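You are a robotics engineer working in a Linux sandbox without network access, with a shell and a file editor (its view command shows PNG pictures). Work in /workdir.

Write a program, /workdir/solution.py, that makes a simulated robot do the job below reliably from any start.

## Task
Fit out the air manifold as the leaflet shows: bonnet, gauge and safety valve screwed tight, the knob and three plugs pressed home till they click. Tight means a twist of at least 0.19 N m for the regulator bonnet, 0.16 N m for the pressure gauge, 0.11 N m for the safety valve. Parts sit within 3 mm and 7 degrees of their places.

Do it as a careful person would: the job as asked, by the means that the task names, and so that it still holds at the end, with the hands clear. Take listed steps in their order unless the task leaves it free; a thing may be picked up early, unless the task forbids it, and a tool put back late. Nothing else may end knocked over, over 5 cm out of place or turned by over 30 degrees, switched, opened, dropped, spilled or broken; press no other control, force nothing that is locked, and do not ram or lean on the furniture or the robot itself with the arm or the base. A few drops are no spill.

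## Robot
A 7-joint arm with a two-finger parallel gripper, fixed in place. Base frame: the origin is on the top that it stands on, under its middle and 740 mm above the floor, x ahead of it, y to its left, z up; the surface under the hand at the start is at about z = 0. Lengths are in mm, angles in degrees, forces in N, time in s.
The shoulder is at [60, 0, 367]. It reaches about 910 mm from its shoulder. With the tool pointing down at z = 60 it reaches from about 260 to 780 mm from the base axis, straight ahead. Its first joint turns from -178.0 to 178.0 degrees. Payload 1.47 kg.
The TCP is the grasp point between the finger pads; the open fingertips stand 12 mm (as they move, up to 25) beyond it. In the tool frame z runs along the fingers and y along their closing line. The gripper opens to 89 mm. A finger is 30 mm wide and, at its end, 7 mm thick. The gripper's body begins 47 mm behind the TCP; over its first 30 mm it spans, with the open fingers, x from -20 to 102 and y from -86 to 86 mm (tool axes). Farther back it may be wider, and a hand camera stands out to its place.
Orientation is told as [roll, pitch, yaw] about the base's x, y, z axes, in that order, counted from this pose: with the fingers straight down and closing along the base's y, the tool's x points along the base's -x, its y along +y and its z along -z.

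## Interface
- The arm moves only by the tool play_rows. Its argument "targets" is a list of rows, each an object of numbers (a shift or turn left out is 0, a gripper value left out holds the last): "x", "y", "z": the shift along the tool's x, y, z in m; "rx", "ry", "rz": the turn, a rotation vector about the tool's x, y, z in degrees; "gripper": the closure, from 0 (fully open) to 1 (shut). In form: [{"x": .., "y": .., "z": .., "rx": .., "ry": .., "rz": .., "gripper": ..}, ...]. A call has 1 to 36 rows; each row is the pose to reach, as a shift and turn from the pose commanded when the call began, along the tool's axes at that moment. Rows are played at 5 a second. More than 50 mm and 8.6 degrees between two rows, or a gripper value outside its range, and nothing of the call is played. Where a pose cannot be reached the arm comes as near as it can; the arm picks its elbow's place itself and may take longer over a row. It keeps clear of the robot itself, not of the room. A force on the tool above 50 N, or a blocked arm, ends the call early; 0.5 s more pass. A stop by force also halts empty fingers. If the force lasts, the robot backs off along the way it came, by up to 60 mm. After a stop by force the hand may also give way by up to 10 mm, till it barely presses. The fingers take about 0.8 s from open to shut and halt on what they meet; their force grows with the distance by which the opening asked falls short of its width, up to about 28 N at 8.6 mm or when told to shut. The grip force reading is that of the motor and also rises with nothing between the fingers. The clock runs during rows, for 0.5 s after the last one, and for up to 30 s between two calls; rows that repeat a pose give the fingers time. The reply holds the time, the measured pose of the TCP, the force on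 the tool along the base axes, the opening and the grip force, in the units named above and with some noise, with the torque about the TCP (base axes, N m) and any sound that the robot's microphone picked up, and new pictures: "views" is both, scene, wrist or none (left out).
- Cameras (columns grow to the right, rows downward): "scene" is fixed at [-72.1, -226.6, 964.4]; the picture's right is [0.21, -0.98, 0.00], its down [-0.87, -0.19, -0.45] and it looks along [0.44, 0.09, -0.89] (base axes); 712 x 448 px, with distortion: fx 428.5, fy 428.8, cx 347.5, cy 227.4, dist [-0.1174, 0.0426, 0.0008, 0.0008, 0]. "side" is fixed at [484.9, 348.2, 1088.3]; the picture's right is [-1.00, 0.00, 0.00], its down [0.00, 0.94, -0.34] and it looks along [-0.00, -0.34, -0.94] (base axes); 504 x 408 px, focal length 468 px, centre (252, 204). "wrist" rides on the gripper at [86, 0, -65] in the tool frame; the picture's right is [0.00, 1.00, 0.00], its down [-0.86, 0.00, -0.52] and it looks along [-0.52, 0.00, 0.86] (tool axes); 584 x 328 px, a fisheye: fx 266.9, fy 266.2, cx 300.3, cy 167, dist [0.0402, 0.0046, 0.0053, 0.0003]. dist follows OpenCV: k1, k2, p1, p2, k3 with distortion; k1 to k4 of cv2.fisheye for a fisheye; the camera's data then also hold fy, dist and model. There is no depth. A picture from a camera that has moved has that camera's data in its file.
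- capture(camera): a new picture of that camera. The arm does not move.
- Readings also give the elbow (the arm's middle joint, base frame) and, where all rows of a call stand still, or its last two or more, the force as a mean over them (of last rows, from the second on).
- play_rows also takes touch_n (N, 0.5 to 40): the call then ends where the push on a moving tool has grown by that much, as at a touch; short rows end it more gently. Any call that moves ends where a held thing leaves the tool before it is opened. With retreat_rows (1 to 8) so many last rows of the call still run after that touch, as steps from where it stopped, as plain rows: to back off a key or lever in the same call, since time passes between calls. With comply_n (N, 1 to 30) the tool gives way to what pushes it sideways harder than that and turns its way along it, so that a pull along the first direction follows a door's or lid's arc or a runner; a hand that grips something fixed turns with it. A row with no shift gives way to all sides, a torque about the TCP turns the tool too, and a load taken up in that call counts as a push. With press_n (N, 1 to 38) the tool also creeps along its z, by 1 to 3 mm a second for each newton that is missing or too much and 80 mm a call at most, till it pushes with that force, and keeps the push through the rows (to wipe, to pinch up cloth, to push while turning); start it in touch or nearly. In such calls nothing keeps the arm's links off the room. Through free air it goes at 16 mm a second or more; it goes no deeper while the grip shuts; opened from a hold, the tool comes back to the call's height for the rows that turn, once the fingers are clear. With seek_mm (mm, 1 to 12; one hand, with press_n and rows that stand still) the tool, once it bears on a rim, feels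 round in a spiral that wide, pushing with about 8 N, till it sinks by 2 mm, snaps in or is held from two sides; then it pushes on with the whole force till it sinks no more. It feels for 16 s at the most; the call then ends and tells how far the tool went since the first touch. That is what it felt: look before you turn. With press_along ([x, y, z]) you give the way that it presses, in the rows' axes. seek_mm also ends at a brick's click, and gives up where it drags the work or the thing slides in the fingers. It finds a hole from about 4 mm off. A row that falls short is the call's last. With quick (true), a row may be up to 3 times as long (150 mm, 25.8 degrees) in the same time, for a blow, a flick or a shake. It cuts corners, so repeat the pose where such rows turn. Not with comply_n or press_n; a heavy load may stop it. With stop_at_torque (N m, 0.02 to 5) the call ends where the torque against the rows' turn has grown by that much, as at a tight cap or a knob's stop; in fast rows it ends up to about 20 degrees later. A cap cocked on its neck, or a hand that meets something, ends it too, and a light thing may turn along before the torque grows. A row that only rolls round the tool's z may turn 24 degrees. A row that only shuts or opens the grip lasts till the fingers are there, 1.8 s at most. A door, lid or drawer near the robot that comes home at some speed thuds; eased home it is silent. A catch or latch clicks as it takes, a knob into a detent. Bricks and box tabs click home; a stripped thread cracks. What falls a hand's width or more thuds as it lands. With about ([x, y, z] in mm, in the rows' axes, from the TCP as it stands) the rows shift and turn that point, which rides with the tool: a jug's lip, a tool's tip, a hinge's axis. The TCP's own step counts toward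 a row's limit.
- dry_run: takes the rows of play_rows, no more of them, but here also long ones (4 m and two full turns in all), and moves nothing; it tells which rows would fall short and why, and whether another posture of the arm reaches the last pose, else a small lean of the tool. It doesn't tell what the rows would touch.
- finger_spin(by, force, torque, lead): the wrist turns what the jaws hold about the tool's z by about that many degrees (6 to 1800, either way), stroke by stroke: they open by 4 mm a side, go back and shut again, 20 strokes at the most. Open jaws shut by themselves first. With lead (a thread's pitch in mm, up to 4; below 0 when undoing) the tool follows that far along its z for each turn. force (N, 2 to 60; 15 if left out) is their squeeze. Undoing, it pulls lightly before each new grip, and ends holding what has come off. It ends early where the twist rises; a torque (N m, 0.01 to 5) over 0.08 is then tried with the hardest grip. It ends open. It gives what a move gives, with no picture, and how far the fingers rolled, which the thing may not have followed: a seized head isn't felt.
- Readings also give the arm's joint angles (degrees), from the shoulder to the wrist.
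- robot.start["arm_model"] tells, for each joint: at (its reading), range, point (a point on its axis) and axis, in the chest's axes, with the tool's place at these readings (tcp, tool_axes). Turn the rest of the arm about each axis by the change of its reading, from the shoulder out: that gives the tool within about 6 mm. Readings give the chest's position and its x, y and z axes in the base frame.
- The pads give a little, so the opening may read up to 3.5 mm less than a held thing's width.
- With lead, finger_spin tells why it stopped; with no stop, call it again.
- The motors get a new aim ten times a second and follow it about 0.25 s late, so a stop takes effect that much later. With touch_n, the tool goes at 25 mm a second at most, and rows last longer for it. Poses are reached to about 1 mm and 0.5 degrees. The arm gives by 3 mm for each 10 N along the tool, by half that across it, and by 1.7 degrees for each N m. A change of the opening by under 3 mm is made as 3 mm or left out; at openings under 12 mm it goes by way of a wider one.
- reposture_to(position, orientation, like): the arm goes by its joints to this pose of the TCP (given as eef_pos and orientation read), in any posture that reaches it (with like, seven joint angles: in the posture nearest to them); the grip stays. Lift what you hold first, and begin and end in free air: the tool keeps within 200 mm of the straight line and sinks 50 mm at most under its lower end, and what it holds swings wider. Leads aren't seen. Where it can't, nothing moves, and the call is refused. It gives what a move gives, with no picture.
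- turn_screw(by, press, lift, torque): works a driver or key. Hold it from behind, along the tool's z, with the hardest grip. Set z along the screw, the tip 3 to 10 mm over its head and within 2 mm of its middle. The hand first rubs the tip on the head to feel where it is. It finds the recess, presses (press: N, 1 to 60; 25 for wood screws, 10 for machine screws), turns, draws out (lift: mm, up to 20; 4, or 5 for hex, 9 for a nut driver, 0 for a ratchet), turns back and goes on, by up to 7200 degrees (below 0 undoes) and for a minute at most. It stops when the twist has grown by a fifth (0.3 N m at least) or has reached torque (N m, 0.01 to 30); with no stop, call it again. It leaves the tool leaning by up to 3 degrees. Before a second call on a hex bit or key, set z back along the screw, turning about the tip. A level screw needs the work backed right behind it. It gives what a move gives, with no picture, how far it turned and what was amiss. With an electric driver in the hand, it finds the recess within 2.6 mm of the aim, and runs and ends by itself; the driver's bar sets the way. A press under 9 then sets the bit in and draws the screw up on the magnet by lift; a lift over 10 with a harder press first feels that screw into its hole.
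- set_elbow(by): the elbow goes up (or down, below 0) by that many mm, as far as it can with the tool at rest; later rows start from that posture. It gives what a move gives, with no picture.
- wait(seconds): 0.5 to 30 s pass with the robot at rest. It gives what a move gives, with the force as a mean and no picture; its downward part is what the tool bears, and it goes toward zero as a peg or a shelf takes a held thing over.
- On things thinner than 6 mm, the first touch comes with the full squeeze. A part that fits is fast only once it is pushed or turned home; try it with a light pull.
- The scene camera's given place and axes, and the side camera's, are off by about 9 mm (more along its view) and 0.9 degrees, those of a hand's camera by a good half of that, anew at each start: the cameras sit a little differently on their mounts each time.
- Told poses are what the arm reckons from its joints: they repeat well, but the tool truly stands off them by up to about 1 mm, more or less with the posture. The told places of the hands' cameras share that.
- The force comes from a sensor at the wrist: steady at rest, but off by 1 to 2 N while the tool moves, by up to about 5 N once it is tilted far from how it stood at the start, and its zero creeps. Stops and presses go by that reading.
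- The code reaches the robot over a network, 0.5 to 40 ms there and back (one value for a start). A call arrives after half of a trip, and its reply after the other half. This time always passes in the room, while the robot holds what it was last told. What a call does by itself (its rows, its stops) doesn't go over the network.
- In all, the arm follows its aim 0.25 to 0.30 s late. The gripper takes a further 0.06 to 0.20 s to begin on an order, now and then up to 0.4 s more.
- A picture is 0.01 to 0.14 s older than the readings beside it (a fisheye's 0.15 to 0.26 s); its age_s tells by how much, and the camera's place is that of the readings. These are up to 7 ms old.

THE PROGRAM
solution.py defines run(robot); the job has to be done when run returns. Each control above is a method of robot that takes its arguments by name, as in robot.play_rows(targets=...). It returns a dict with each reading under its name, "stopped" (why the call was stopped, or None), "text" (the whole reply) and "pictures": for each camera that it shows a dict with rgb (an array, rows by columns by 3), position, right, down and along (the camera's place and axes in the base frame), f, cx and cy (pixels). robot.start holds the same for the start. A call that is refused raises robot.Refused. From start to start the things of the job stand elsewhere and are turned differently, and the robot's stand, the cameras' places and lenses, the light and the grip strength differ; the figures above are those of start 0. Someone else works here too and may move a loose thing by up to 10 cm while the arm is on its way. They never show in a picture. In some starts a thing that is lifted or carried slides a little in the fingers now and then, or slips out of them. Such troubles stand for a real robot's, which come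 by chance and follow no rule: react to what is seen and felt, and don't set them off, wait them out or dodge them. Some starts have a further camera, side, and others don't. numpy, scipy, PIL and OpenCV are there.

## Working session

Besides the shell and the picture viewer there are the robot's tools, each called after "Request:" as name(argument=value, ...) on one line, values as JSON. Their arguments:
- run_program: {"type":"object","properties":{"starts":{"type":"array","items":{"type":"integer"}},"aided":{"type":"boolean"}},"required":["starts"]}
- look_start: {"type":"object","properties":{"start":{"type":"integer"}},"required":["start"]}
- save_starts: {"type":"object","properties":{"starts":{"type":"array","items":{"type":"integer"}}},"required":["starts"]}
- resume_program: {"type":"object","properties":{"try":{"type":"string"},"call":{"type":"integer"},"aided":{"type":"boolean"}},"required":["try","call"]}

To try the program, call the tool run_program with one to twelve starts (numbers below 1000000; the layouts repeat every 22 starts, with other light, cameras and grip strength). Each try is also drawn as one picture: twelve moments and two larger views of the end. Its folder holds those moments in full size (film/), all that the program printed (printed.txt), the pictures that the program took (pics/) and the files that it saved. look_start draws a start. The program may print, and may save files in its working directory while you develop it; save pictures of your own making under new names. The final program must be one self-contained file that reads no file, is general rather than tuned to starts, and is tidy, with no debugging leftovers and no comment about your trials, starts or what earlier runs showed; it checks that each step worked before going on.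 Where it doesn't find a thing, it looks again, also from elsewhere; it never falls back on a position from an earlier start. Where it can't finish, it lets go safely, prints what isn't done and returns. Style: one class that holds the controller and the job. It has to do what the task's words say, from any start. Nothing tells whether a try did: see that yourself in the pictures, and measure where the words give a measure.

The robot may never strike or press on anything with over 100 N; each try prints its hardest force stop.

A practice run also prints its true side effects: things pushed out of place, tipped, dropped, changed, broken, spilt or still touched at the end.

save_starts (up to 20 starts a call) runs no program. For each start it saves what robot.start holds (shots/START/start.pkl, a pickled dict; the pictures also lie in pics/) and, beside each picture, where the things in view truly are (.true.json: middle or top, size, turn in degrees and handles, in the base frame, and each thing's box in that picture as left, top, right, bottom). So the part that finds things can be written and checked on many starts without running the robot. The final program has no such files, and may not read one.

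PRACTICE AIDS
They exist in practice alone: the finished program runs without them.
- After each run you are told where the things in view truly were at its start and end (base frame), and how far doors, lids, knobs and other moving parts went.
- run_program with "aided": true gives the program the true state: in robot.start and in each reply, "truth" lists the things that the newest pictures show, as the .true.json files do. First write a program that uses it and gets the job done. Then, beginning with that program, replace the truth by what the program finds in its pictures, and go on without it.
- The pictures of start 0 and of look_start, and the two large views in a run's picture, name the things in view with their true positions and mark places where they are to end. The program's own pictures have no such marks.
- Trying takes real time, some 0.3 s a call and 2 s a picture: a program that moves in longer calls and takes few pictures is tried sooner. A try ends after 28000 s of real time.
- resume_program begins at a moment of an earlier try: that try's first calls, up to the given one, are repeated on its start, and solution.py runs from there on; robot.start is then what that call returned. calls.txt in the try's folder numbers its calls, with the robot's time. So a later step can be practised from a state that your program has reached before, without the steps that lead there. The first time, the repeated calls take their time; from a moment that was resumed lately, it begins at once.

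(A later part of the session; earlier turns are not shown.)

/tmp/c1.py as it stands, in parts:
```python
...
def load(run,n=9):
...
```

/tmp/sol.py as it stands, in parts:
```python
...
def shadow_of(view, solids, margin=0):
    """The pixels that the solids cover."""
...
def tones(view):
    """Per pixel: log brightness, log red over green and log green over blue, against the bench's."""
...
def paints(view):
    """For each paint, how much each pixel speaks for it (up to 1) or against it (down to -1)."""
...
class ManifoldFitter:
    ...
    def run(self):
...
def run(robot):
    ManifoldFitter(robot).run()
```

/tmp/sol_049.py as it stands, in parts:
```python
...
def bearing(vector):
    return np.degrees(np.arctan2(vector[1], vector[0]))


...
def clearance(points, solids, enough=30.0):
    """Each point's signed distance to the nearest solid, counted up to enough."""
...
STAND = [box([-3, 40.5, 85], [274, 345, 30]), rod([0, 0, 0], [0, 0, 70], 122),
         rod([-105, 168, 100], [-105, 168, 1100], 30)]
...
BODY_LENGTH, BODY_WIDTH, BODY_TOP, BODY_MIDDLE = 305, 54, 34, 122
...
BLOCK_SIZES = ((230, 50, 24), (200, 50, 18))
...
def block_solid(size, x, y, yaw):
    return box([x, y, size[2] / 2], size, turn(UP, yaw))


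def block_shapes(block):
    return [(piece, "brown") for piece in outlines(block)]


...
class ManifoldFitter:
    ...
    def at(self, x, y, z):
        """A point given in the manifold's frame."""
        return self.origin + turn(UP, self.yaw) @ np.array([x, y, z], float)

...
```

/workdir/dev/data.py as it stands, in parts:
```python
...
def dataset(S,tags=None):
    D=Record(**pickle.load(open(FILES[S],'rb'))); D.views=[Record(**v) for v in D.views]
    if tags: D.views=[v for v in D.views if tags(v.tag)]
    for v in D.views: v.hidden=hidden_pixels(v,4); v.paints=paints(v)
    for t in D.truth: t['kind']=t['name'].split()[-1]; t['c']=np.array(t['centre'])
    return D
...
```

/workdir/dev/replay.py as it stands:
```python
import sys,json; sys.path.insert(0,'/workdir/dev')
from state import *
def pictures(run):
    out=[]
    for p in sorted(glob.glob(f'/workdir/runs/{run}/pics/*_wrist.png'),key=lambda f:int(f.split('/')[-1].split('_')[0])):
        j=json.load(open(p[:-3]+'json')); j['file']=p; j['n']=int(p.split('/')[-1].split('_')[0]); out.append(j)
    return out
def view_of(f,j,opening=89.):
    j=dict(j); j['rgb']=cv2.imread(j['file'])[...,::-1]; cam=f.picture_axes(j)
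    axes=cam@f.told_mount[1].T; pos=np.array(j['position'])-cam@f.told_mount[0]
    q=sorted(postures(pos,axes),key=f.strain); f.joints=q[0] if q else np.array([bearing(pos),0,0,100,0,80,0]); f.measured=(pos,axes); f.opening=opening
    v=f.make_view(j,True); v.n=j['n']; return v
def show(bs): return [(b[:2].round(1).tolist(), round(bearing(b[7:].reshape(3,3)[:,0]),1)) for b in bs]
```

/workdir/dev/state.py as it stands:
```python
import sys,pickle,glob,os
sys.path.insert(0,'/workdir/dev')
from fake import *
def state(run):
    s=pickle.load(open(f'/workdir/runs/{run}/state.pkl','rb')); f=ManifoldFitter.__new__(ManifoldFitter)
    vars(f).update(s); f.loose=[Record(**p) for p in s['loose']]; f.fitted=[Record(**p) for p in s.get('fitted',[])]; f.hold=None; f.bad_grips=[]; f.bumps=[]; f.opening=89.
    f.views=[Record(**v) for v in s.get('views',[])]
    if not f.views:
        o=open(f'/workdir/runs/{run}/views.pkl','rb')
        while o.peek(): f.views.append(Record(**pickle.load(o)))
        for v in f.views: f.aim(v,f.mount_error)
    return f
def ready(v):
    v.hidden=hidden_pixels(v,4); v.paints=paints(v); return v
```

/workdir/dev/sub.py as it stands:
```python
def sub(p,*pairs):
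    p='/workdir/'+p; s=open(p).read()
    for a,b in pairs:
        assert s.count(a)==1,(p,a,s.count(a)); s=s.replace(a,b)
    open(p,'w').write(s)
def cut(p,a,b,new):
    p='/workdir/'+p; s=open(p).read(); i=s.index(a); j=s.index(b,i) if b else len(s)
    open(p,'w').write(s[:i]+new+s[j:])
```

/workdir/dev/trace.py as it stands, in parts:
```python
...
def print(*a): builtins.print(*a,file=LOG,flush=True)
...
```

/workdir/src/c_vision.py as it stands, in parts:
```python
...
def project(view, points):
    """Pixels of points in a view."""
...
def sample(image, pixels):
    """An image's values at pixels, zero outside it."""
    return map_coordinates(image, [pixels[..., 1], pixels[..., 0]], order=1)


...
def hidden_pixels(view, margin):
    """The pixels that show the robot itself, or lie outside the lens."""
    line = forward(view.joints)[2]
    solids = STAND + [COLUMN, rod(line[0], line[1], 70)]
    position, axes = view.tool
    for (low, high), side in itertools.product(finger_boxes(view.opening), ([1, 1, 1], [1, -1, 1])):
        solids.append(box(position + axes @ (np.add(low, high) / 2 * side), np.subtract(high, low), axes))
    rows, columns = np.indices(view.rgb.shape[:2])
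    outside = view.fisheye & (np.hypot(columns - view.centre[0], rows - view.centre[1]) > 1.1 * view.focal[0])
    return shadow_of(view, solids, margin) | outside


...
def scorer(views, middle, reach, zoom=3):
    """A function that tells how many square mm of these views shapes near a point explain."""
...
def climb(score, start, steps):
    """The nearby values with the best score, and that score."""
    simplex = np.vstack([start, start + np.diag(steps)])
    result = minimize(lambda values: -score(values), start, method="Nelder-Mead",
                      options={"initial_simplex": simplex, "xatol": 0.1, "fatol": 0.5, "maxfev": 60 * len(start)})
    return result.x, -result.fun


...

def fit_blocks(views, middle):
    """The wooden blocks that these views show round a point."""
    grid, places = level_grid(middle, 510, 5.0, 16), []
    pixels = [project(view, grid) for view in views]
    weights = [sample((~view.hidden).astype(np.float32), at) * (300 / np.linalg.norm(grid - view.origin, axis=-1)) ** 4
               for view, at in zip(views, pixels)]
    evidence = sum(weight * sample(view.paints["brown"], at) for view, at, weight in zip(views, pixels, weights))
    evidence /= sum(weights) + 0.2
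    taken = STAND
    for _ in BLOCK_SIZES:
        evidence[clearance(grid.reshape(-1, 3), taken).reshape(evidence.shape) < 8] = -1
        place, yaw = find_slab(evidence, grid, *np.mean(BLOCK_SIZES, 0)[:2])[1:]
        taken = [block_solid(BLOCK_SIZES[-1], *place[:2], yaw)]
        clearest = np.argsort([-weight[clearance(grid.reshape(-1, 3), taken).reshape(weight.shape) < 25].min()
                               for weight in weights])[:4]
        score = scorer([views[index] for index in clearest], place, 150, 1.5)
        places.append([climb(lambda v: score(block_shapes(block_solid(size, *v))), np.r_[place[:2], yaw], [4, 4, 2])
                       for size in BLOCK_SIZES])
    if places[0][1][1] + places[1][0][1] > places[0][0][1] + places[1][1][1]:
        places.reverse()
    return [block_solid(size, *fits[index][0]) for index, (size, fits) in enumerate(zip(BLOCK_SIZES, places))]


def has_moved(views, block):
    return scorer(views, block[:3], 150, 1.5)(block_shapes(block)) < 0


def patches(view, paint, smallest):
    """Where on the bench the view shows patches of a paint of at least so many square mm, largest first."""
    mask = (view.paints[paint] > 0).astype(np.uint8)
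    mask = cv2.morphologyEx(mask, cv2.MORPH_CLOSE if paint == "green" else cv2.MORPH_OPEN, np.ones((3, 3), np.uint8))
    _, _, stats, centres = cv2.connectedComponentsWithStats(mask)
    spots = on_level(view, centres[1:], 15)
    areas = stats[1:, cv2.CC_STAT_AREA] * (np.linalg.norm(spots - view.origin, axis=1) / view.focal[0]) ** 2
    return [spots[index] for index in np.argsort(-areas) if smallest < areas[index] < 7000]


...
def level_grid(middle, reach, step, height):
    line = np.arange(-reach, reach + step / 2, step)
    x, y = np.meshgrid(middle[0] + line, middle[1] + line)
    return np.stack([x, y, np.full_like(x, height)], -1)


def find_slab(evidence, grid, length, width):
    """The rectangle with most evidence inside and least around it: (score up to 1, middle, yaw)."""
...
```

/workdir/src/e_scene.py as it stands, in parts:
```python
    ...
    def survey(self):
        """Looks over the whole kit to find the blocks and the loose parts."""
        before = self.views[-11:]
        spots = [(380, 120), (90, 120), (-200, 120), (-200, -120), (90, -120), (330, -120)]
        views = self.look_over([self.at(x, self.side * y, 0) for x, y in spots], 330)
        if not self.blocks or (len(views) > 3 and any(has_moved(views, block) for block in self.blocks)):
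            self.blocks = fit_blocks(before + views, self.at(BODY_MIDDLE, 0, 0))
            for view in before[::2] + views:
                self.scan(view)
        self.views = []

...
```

```bash
cd /workdir; python3 - <<'E'
import sys; sys.path.insert(0,'dev')
from replay import *
f=state('051_start1061'); P={j['n']:j for j in pictures('050_start1061')}; good=f.blocks
rows=[]
for n in (175,179,183,850):
    v=view_of(f,P[n]); t=tones(v); m=shadow_of(v,good[:1])&~v.hidden; m2=shadow_of(v,good[1:])&~v.hidden
    print(n,'block tone',np.percentile(t[m],[10,50,90],axis=0).round(2).tolist(),'other',np.median(t[m2],0))
    b=v.paints['brown']; im=np.dstack([(-b).clip(0)*255,b.clip(0)*255,v.hidden*90]).astype(np.uint8)
    rows.append(np.hstack([v.rgb[...,::-1],im]))
cv2.imwrite('/tmp/m.png',np.vstack(rows))
E
```

```text
175 block tone [[-0.46, 0.0, -0.01], [0.02, 0.03, 0.02], [0.1, 0.08, 0.07]] other [-0.1   0.14  0.14]
179 block tone [[-0.2, 0.04, 0.02], [0.12, 0.06, 0.05], [0.23, 0.09, 0.08]] other [0.06 0.1  0.1 ]
183 block tone [[-1.18, 0.01, -0.02], [0.01, 0.03, 0.01], [0.11, 0.16, 0.29]] other [0.06 0.04 0.03]
850 block tone [[-0.4, 0.08, 0.07], [0.06, 0.1, 0.1], [0.21, 0.14, 0.15]] other [-0.17  0.13  0.14]
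```

View /tmp/m.png

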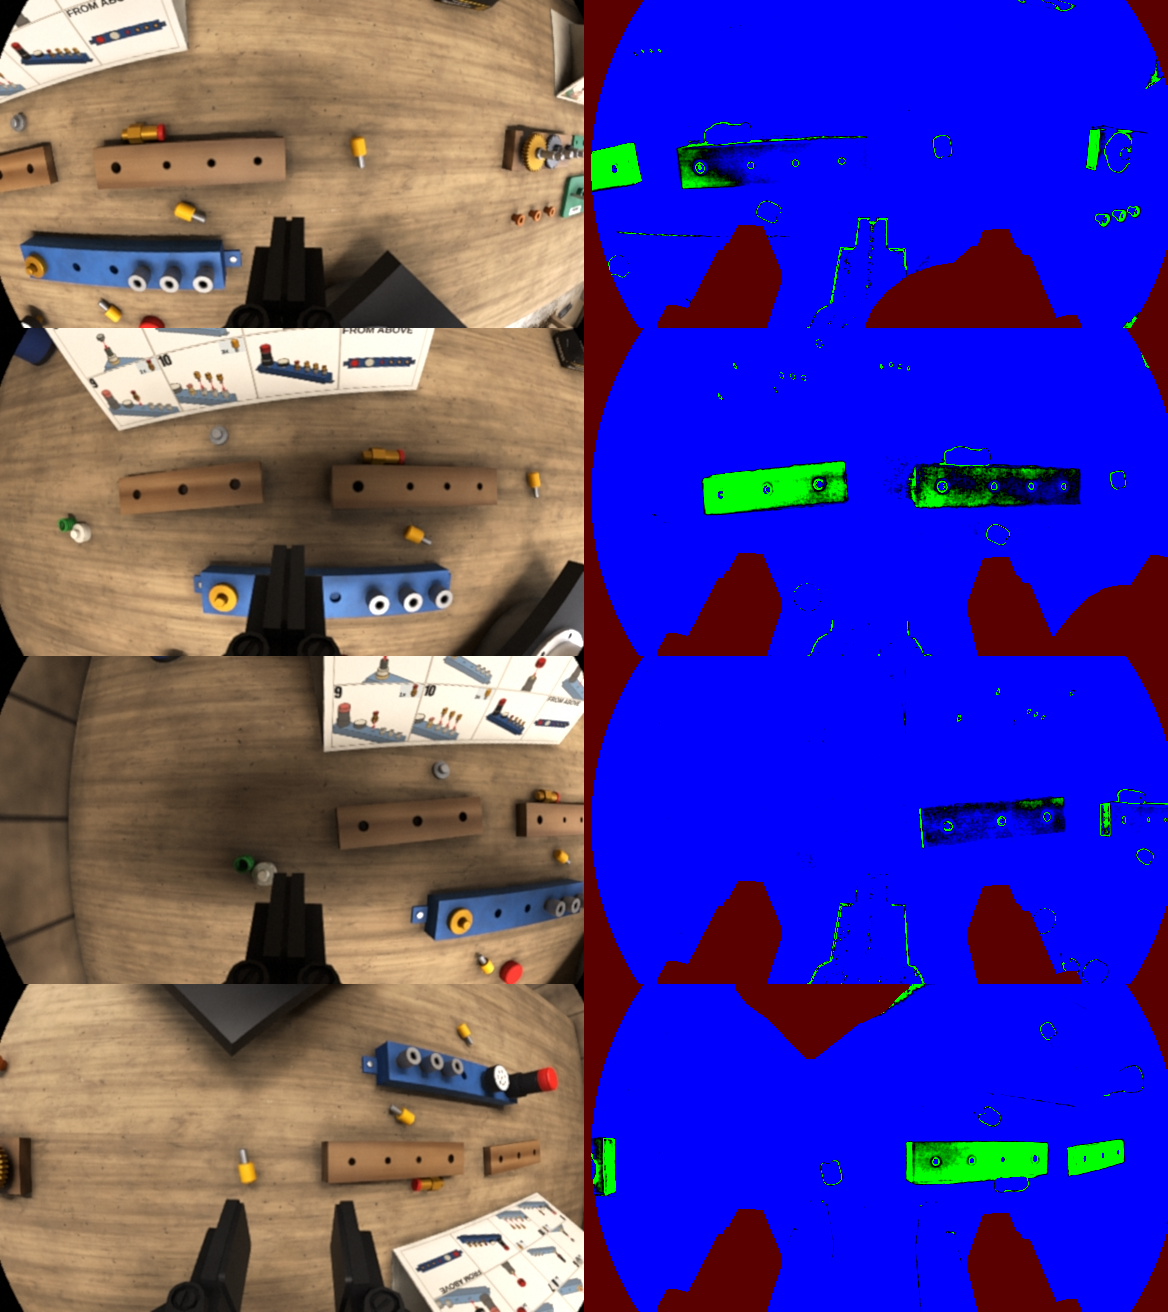

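```bash
cd /workdir; cp -r src /tmp/src_049; python3 - <<'E'
import sys; sys.path.insert(0,'dev')
from sub import *
cut('src/c_vision.py','def fit_blocks(','def patches(','''def fit_blocks(views, middle):
    """The wooden blocks that these views show round a point.

    A sheen makes a block look like the bench from some sides, so no view counts against one.
    """
    grid, places = level_grid(middle, 510, 5.0, 16), []
    pixels = [project(view, grid) for view in views]
    weights = np.array([sample((~view.hidden).astype(np.float32), at)
                        * (300 / np.linalg.norm(grid - view.origin, axis=-1)) ** 4 for view, at in zip(views, pixels)])
    browns = np.array([sample(view.paints["brown"].clip(0), at) for view, at in zip(views, pixels)])
    evidence = (2 * (weights * browns).sum(0) / (weights.sum(0) + 0.2)).clip(0, 1)

    def gaps(solids):
        return clearance(grid.reshape(-1, 3), solids).reshape(evidence.shape)

    taken = STAND
    for _ in BLOCK_SIZES:
        evidence[gaps(taken) < 8] = 0
        place, yaw = find_slab(evidence, grid, *np.mean(BLOCK_SIZES, 0)[:2])[1:]
        taken = [block_solid(BLOCK_SIZES[-1], *place[:2], yaw)]
        clarity = weights[:, gaps(taken) < 25].min(1) * browns[:, gaps(taken) < 0].mean(1) ** 2
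        score = scorer([views[index] for index in np.argsort(-clarity)[:4]], place, 150, 1.5)
        places.append([climb(lambda v: score(block_shapes(block_solid(size, *v))), np.r_[place[:2], yaw], [4, 4, 2])
                       for size in BLOCK_SIZES])
    if places[0][1][1] + places[1][0][1] > places[0][0][1] + places[1][1][1]:
        places.reverse()
    return [block_solid(size, *fits[index][0]) for index, (size, fits) in enumerate(zip(BLOCK_SIZES, places))]


def support(views, blocks):
    """How clearly blocks show, each in the two views that show it best: from -1 to 1 for each."""
    shares = [[scorer([view], block[:3], 150, 1.5)(block_shapes(block), True) for view in views] for block in blocks]
    return np.sort(shares)[:, -2:].mean(1).sum()


''')
sub('src/e_scene.py',('''        if not self.blocks or (len(views) > 3 and any(has_moved(views, block) for block in self.blocks)):
            self.blocks = fit_blocks(before + views, self.at(BODY_MIDDLE, 0, 0))
            for view''','''        blocks = fit_blocks(before + views, self.at(BODY_MIDDLE, 0, 0)) if len(before + views) > 3 else self.blocks
        if not self.blocks or (views and support(views, blocks) > support(views, self.blocks) + 0.2):
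            self.blocks = blocks
            for view'''))
E
nproc; ls -d runs/*/state.pkl | wc -l; ls runs/0[34]*/views.pkl | wc -l; ls runs/01[456]_start*/data.pkl | wc -l
cat > dev/blk.py <<'E'
import sys,os; os.environ['OMP_NUM_THREADS']='1'; os.environ['OPENBLAS_NUM_THREADS']='1'; sys.path.insert(0,'/workdir/dev')
from replay import *
cv2.setNumThreads(1)
import importlib.util
spec=importlib.util.spec_from_file_location('old','/tmp/sol_049.py'); old=importlib.util.module_from_spec(spec); spec.loader.exec_module(old)
def err(bs,T):
    out=[]
    for b,t in zip(bs,T):
        d=(b[:3]-t[:3])@t[7:].reshape(3,3); a=(bearing(b[7:].reshape(3,3)[:,0])-bearing(t[7:].reshape(3,3)[:,0])+90)%180-90
        out.append('%5.1f %5.1f %5.1f'%(d[0],d[1],a))
    return ' |'.join(out)
def one(S):
    D=dataset(S,lambda t:t in('find','high','calib','survey'))
    T=[block_solid(sz,*t['c'][:2],t['yaw']) for sz,n in zip(BLOCK_SIZES,('plug block','drilled block')) for t in D.truth if t['name']==n]
    if len(T)<2: return f'{S} no truth'
    mid=at(D,122,0,0); sv=[v for v in D.views if v.tag=='survey']; t0=time.process_time()
    n=fit_blocks(D.views,mid); t1=time.process_time()-t0; ns=fit_blocks(sv,mid)
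    return f'{S:4} {len(D.views)} old {err(old.fit_blocks(D.views,mid),T)} || new {err(n,T)} || survey only {err(ns,T)} sup {support(sv,T):.2f} {support(sv,n):.2f} {support(sv,ns):.2f} t{t1:.1f}'
if __name__=='__main__':
    from multiprocessing import Pool
    with Pool(int(os.cpu_count())) as p:
        for l in p.imap(one,STARTS): print(l,flush=True)
E
time python3 dev/blk.py
```

```text
2
89
48
22
   0 17 old  -0.0   0.4   0.0 | -0.9   0.7   0.1 || new  -0.2   0.4   0.1 | -0.9   0.7   0.1 || survey only   1.3   0.6  -0.1 | -0.4   0.1   0.1 sup 1.24 1.22 1.23 t1.0
  23 17 old  -0.3   0.5  -0.2 | -0.8   0.1  -0.0 || new  -0.2   0.3  -0.1 | -1.1   0.4  -0.0 || survey only  -0.0  -0.2  -0.0 | -1.1  -0.1   0.1 sup 1.19 1.19 1.20 t1.2
  24 17 old   0.1   0.2  -0.4 | -1.1   1.2  -0.2 || new   0.0  -0.1  -0.4 | -1.1   1.2  -0.2 || survey only   1.3   0.3  -0.1 | -0.6   0.4  -0.2 sup 1.35 1.33 1.35 t1.1
  25 16 old  -0.2   1.0   0.0 | -1.3   0.6   0.3 || new  -0.5   0.9  -0.1 | -1.3   0.6   0.3 || survey only   2.0   1.1   0.1 | -0.5   0.8  -0.0 sup 1.13 1.15 1.15 t1.0
  26 17 old   0.0   1.5   0.3 | -0.8   0.1  -0.2 || new   0.1   1.5   0.3 | -0.8   0.1  -0.2 || survey only   0.2   1.7   0.6 | -0.4   0.0  -0.2 sup 1.30 1.32 1.32 t1.2
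  27 16 old  -0.9   2.2  -0.2 | -1.4   2.4   0.7 || new  -0.2   2.4  -0.0 | -1.4   2.4   0.7 || survey only   0.1   0.7  -0.5 | -1.1   0.7   0.5 sup 1.56 1.52 1.59 t1.0
  28 17 old  -0.4   0.2  -0.1 | -0.2  -1.5   0.1 || new   0.8  -0.3   0.1 | -0.4  -1.5   0.0 || survey only   1.5  -0.7  -0.1 |  0.1  -1.9  -0.1 sup 1.12 1.16 1.18 t1.0
   7 17 old  -0.4   0.8  -0.2 | -0.7   2.3  -0.4 || new   0.1   1.0  -0.3 | -1.0   1.8  -0.2 || survey only  57.9 -351.1 -84.7 |  0.8   2.5  -0.0 sup 0.98 1.02 0.78 t1.1
  30 17 old  -0.7   0.9  -0.1 | -1.5   1.0   0.0 || new  -0.7   1.0  -0.1 | -1.5   1.1   0.0 || survey only  -0.4   0.7  -0.1 | -1.6   0.7   0.1 sup 1.64 1.67 1.67 t1.1
  31 17 old  -0.8   0.7   0.4 | -1.7  -0.2   0.2 || new  -0.9   0.7   0.5 | -1.9   0.1  -0.2 || survey only  -0.2   0.8   0.7 | -1.2   0.0   0.2 sup 1.53 1.55 1.55 t1.0
  32 17 old  -0.9   0.4  -0.1 | -0.9   1.1  -0.2 || new  -0.3   0.7   0.2 | -0.9   1.0  -0.2 || survey only   2.3   1.0  -0.1 | -0.0   1.2   0.1 sup 1.18 1.19 1.18 t1.1
  33 17 old  -0.3   1.6  -0.4 | -0.8   0.8   0.0 || new  -0.1   1.6  -0.6 | -0.8   0.8   0.0 || survey only   1.3   0.4  -0.3 |  0.7   0.5  -0.0 sup 1.72 1.71 1.72 t1.0
  12 17 old  -0.9   2.4   0.4 |  0.3   0.9   0.4 || new  -0.4   2.4   0.6 |  0.4   0.8   0.3 || survey only -212.3 -15.6   5.4 |229.0   5.5  -3.4 sup 1.28 1.28 1.24 t1.0
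  35 17 old  -0.4   1.4  -0.1 | -1.2   1.1  -0.3 || new  -0.5   1.0   0.1 | -1.3   0.8  -0.0 || survey only  -0.9   3.3  -1.1 | -2.1   1.9  -0.3 sup 0.92 0.95 0.96 t1.0
  36 17 old  -0.1   0.2  -0.2 | -0.3   0.6  -0.1 || new   0.2   0.2  -0.1 | -0.3   0.6  -0.1 || survey only   1.3  -0.2  -0.0 | -0.2   0.2  -0.1 sup 1.75 1.75 1.75 t1.2
  37 16 old   0.7   0.7  -0.2 |  0.4   0.3   0.1 || new   1.0   0.5  -0.0 | -0.0   0.5   0.1 || survey only   1.1  -0.0   0.0 |  0.2  -0.1   0.1 sup 1.18 1.16 1.18 t1.1
  38 17 old  -0.1   1.9   0.0 | -1.7   2.2   0.1 || new   0.1   1.7  -0.1 | -1.2   1.7   0.3 || survey only  -0.0   1.0  -0.0 | -1.1   1.1  -0.0 sup 1.58 1.58 1.60 t1.1
  39 16 old   0.4   1.5   0.0 | -0.2   1.3  -0.6 || new   0.4   1.5   0.0 | -0.9   1.2  -0.1 || survey only   0.9   1.4   0.2 |  0.1   1.8   0.1 sup 1.09 1.12 1.11 t1.0
  40 17 old   0.5   1.0  -0.2 | -0.7  -0.2   0.4 || new   0.4   1.9  -0.9 | -0.7  -0.2   0.4 || survey only   1.1  -0.6  -0.1 | -0.2  -0.8   0.0 sup 1.55 1.49 1.57 t1.0
  41 17 old   0.5   0.6   0.4 | -0.4   0.5   0.1 || new   0.5   0.6   0.4 | -0.4   0.9   0.1 || survey only   0.7   0.6   0.6 | -0.1   0.4   0.1 sup 1.34 1.34 1.34 t1.0
  42 17 old   0.8   2.2   0.4 | -1.1   2.5   0.1 || new   0.6   2.5   0.5 | -0.3   1.3   0.1 || survey only   1.9   0.9  -0.2 |  0.5   1.0  -0.0 sup 1.44 1.44 1.45 t1.0
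  43 16 old  -0.5   2.0  -0.0 | -1.3   1.5   0.2 || new  -0.5   2.0  -0.0 | -1.1   1.0   0.1 || survey only   1.3   0.9   0.2 | -0.7   0.9   0.0 sup 1.41 1.39 1.41 t1.1
real	1m9.191s
user	2m14.628s
sys	0m1.594s
```

```bash
cd /workdir; python3 - <<'E'
import sys; sys.path.insert(0,'dev')
from sub import *
sub('src/c_vision.py',('''in the two views that show it best: from -1 to 1 for each."""''','''in the two views that show it best: up to 1 for each."""'''),
 ('np.sort(shares)[:, -2:].mean(1).sum()','np.sort(shares)[:, -2:].clip(0).mean(1).sum()'))
E
cat > dev/blk2.py <<'E'
from blk import *
def groups_of(f,V,key):
    spots=[f.at(x,f.side*y,0) for x,y in [(380, 120), (90, 120), (-200, 120), (-200, -120), (90, -120), (330, -120)]]
    G=[]
    for i,v in enumerate(V):
        o,a=key(v); g=o-a*o[2]/a[2]; d=[np.linalg.norm(g-s) for s in spots]
        if min(d)<15 and np.linalg.norm(g-o)>310:
            s=int(np.argmin(d))
            if not G or s<=G[-1][-1][0]: G.append([])
            G[-1].append((s,i))
    return [[i for _,i in g] for g in G if len(g)>3]
def report(name,f,V,G,load):
    out=[]; mid=f.at(122,0,0)
    for k,g in enumerate(G[:7]):
        sv=[load(V[i]) for i in g]
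        if k==0:
            n=fit_blocks([load(v) for v in V[max(0,g[0]-11):g[0]]]+sv,mid); out.append(f'{name} first {err(n,f.blocks)}')
        ns=fit_blocks(sv,mid); a,b=support(sv,f.blocks),support(sv,ns); far=max(np.linalg.norm(x[:2]-y[:2]) for x,y in zip(ns,f.blocks))
        out.append(f'[{a:.2f} {b:.2f} d{far:.0f}{" REPLACED" if b>a+.2 else ""}]')
    return ' '.join(out)
def one(run):
    try:
        if run.startswith('050'):
            f=state('051_start1061'); P=pictures(run)
            return report(run,f,P,groups_of(f,P,lambda j:(np.array(j['position']),np.array(j['along']))),lambda j:view_of(f,j))
        f=state(run); V=f.views
        return report(run,f,V,groups_of(f,V,lambda v:(v.origin,v.axes[:,2])),ready)
    except Exception as e: return f'{run} {e!r}'
if __name__=='__main__':
    from multiprocessing import Pool
    runs=['050_start1061']+sorted(p.split('/')[-2] for p in glob.glob('/workdir/runs/0[34]*/views.pkl'))
    with Pool(2) as p:
        for l in p.imap(one,runs): print(l,flush=True)
E
time python3 dev/blk2.py
```

```text
050_start1061 first  -1.0   0.3  -0.1 | -0.8   1.2  -0.1 [0.90 0.91 d1] [1.01 0.65 d428] [1.01 0.67 d351] [1.00 0.85 d301] [1.01 0.87 d301] [1.45 1.46 d2] [1.46 1.47 d2]
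033_start57 first   1.9   1.1  -1.1 |  0.7   0.2  -1.1 [0.86 0.86 d1] [1.14 1.15 d2] [1.14 1.15 d1] [1.16 1.17 d2] [1.08 1.08 d0]
033_start65 first   0.6  -1.4   0.6 |  0.5  -0.6   0.2 [1.22 1.22 d1] [1.32 1.32 d0] [1.33 1.33 d0] [1.50 1.50 d0]
033_start66 first   0.3   1.6  -1.0 |  0.1   0.6   0.4 [0.79 0.85 d2] [0.76 0.82 d2] [0.78 0.83 d2] [1.14 1.14 d0]
033_start67 first   1.0   0.5  -0.6 | -0.3  -0.6  -0.2 [0.94 0.93 d1] [1.14 1.14 d1] [1.14 1.14 d1] [1.26 1.26 d1] [1.14 1.14 d0] [1.14 1.14 d0]
033_start68 first   1.3  -0.0   0.3 |  0.6  -0.1   0.0 [0.99 0.99 d1] [1.00 1.00 d0]
033_start69 first   9.6   0.5   0.7 |  0.2  -0.0  -0.2 [1.07 1.04 d8] [1.15 1.14 d9] [1.00 0.60 d368] [1.18 1.18 d5] [1.18 1.19 d5] [1.02 1.04 d8]
033_start70 first   0.2   1.6  -0.5 |  1.0   1.0   0.4 [0.83 0.95 d610] [0.84 0.85 d1] [1.17 1.17 d0] [1.15 1.15 d1] [1.18 1.18 d1]
033_start71 first  -0.6  -1.5  -1.2 | -0.2  -1.5   0.4 [0.70 0.82 d293] [1.00 1.01 d1] [0.72 0.81 d293] [1.40 1.39 d1] [1.38 1.38 d0]
033_start72 first   2.1   1.1  -0.8 |  1.2   0.0  -0.4 [1.12 0.76 d332] [1.10 0.77 d375] [1.07 1.07 d0]
033_start73 first  -2.6  -0.4  -0.3 | -0.5  -0.3  -0.0 [1.07 0.81 d346] [1.02 0.77 d368] [1.07 1.09 d3] [1.02 0.76 d384]
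033_start74 first  -0.1   0.2   0.1 |  0.6   0.9   0.4 [0.94 0.96 d2] [1.13 1.13 d2] [1.22 1.22 d0]
033_start75 first  -3.5   0.7  -1.0 | -2.7   0.6   0.8 [1.07 1.08 d4] [1.12 1.11 d1] [1.09 1.09 d1] [1.09 1.09 d1] [1.10 1.10 d1]
034_start76 first   0.4   0.0  -0.0 |  0.1  -0.2   0.2 [0.70 0.68 d331] [1.07 0.85 d333] [1.10 1.10 d2]
034_start77 first -333.0 -13.9  11.7 | -3.0   0.8   0.7 [0.96 0.90 d348] [1.00 1.00 d106] [1.00 1.04 d10] [1.01 1.05 d12] [1.00 0.80 d224]
034_start78 first   0.0   0.7   0.0 | -0.3  -0.3  -0.2 [1.32 1.23 d227]
034_start80 first   0.3   0.6   0.2 | -0.3   0.5  -0.6 [1.13 1.14 d1] [1.10 1.12 d1] [1.34 1.34 d1] [1.10 1.10 d2]
034_start81 first  -0.0   0.0   0.0 | -0.7   1.2   0.1 [0.56 0.61 d320]
034_start82 first   0.2  -0.1  -0.3 | -0.4   2.1  -0.9 [0.73 0.73 d3] [0.93 0.94 d3]
034_start83 first   0.4   0.0  -0.1 | -0.0   0.6   0.1 [1.44 1.45 d2] [1.19 0.76 d341] [0.77 0.57 d303] [1.17 0.76 d343] [0.97 1.02 d2] [1.20 0.78 d341]
034_start84 first   0.0   0.0   0.0 | -1.1   2.2  -0.8 [0.72 0.71 d3] [1.03 1.05 d2] [1.05 1.07 d2] [0.98 0.96 d3] [0.93 0.93 d4]
034_start85 first  -0.0  -0.1   0.0 | -0.1   0.4   0.0 [1.05 1.03 d2] [1.71 1.71 d1]
034_start86 first  -0.3  -0.1  -0.1 |  0.1   0.8  -0.4 [1.07 1.06 d1] [1.07 1.07 d1]
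034_start91 first   8.8   0.8   1.2 |  0.1   0.8   0.4 [1.07 1.10 d8] [1.28 1.28 d8] [1.15 1.16 d8] [1.44 1.44 d0]
034_start93 first  -0.2   0.1  -0.0 | -0.1  -0.4   0.3 [0.89 0.89 d1] [1.09 1.09 d1] [1.20 1.19 d10] [1.01 1.01 d1] [1.02 1.02 d1]
035_start93 first -59.8 313.7  43.9 | -0.3  -0.7  -0.3 [0.97 0.97 d1] [0.98 0.97 d1]
036_start93 first -73.2 306.3  51.5 | -0.6  -0.5  -0.2 [0.91 0.91 d1] [0.97 0.97 d1]

038_start93 first -57.5 318.5  46.1 |  0.6  -1.2  -0.8 [1.07 1.08 d1] [1.08 1.09 d1] [1.08 1.09 d1]
039_start93 first -135.0 381.6  65.6 | -0.4  -0.2  -0.8 [0.87 0.55 d405]

042_start1002 first   0.5   0.3   0.1 | -0.1   0.4   0.3 [0.63 0.41 d343]
042_start1006 first  -0.8   0.4  -0.4 | -0.6   0.0   0.1 [0.78 0.79 d289]
042_start1007 first   0.2  -0.2  -0.3 |  0.7   0.5  -0.0 [1.29 1.29 d1]
042_start1009 first   0.0   0.0   0.0 | -0.0  -0.0  -0.1 [1.03 1.04 d2]
042_start1011 first  -0.0   0.1   0.2 | -0.5   0.5  -0.2 [0.91 0.91 d1] [1.36 1.36 d1] [1.36 1.40 d1]
047_start1032 first   0.5   1.5  -0.3 |  0.6   0.9  -0.6 [0.98 0.99 d1] [0.96 0.96 d1]
048_start1026 first   0.2   0.8  -0.0 | -1.2  -0.1  -0.1 [0.89 0.89 d2]
048_start1028 first   0.1   0.5  -0.0 | -0.2   0.2  -0.1 [0.81 0.81 d2]
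048_start1029 first  -0.2   0.0   0.0 |  0.3  -0.3  -0.2 [1.24 1.23 d1]
048_start1033 first  -0.1   1.2  -0.6 |  0.0   0.6  -0.4 [1.08 1.07 d1]
048_start1035 first   0.2   0.2   0.1 |  0.5  -0.3   0.1 [0.89 0.88 d1]
048_start1036 first  -0.1  -0.1  -0.2 |  0.6   0.4  -0.2 [1.11 1.12 d1]
048_start1037 first   1.0   0.7   0.5 | -0.2   0.3  -0.3 [0.92 0.94 d1]
048_start1038 first   0.6   0.6   0.1 | -0.1  -0.1   0.0 [0.97 0.96 d1]
048_start1039 first  -0.0  -0.0  -0.5 | -0.1   0.3   0.1 [1.04 1.04 d1]
048_start1040 first  -0.3  -0.1   0.1 | -0.0   0.4   0.2 [1.11 1.11 d0]
048_start1041 first -53.9 347.4 -88.7 |  0.0   0.0   0.0 [1.07 0.86 d347]
048_start1042 first   0.1   0.4   0.0 |  0.4   0.1  -0.2 [0.99 1.00 d2]
real	3m12.745s
user	6m14.866s
sys	0m3.926s
```

```bash
cd /workdir; cat > dev/blk3.py <<'E'
from blk2 import *
def maps(views,middle):
    grid=level_grid(middle,510,5.0,16); pixels=[project(v,grid) for v in views]
    w=np.array([sample((~v.hidden).astype(np.float32),at)*(300/np.linalg.norm(grid-v.origin,axis=-1))**4 for v,at in zip(views,pixels)])
    b=np.array([sample(v.paints['brown'].clip(0),at) for v,at in zip(views,pixels)])
    ev=(2*(w*b).sum(0)/(w.sum(0)+.2)).clip(0,1)
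    T=[tones(v) for v in views]
    warm=np.array([sample(cv2.blur(t[...,1]+t[...,2],(3,3)),at) for t,at in zip(T,pixels)])
    ev2=((w*warm.clip(-.1,.3)).sum(0)/(w.sum(0)+.2)/.2).clip(0,1)
    rgb=np.array([np.dstack([sample(v.rgb[...,c].astype(np.float32),at) for c in (2,1,0)]) for v,at in zip(views,pixels)])
    col=((w**2)[...,None]*rgb).sum(0)/((w**2).sum(0)[...,None]+1e-6)
    g=lambda e:np.dstack([e*255]*3)
    return np.hstack([cv2.resize(x.astype(np.uint8),None,fx=1.3,fy=1.3) for x in (col,g(ev),g(ev2))])
if __name__=='__main__':
    rows=[]
    for run in ['048_start1041','034_start77','034_start81','042_start1002','033_start71']:
        f=state(run); V=f.views; g=groups_of(f,V,lambda v:(v.origin,v.axes[:,2]))[0]
        sv=[ready(V[i]) for i in g]; bf=[ready(v) for v in V[max(0,g[0]-11):g[0]]]
        rows.append(np.hstack([maps(bf+sv,f.at(122,0,0)),maps(sv,f.at(122,0,0))]))
    cv2.imwrite('/tmp/m.png',np.vstack(rows))
E
python3 dev/blk3.py
```

```text
(no output)
```

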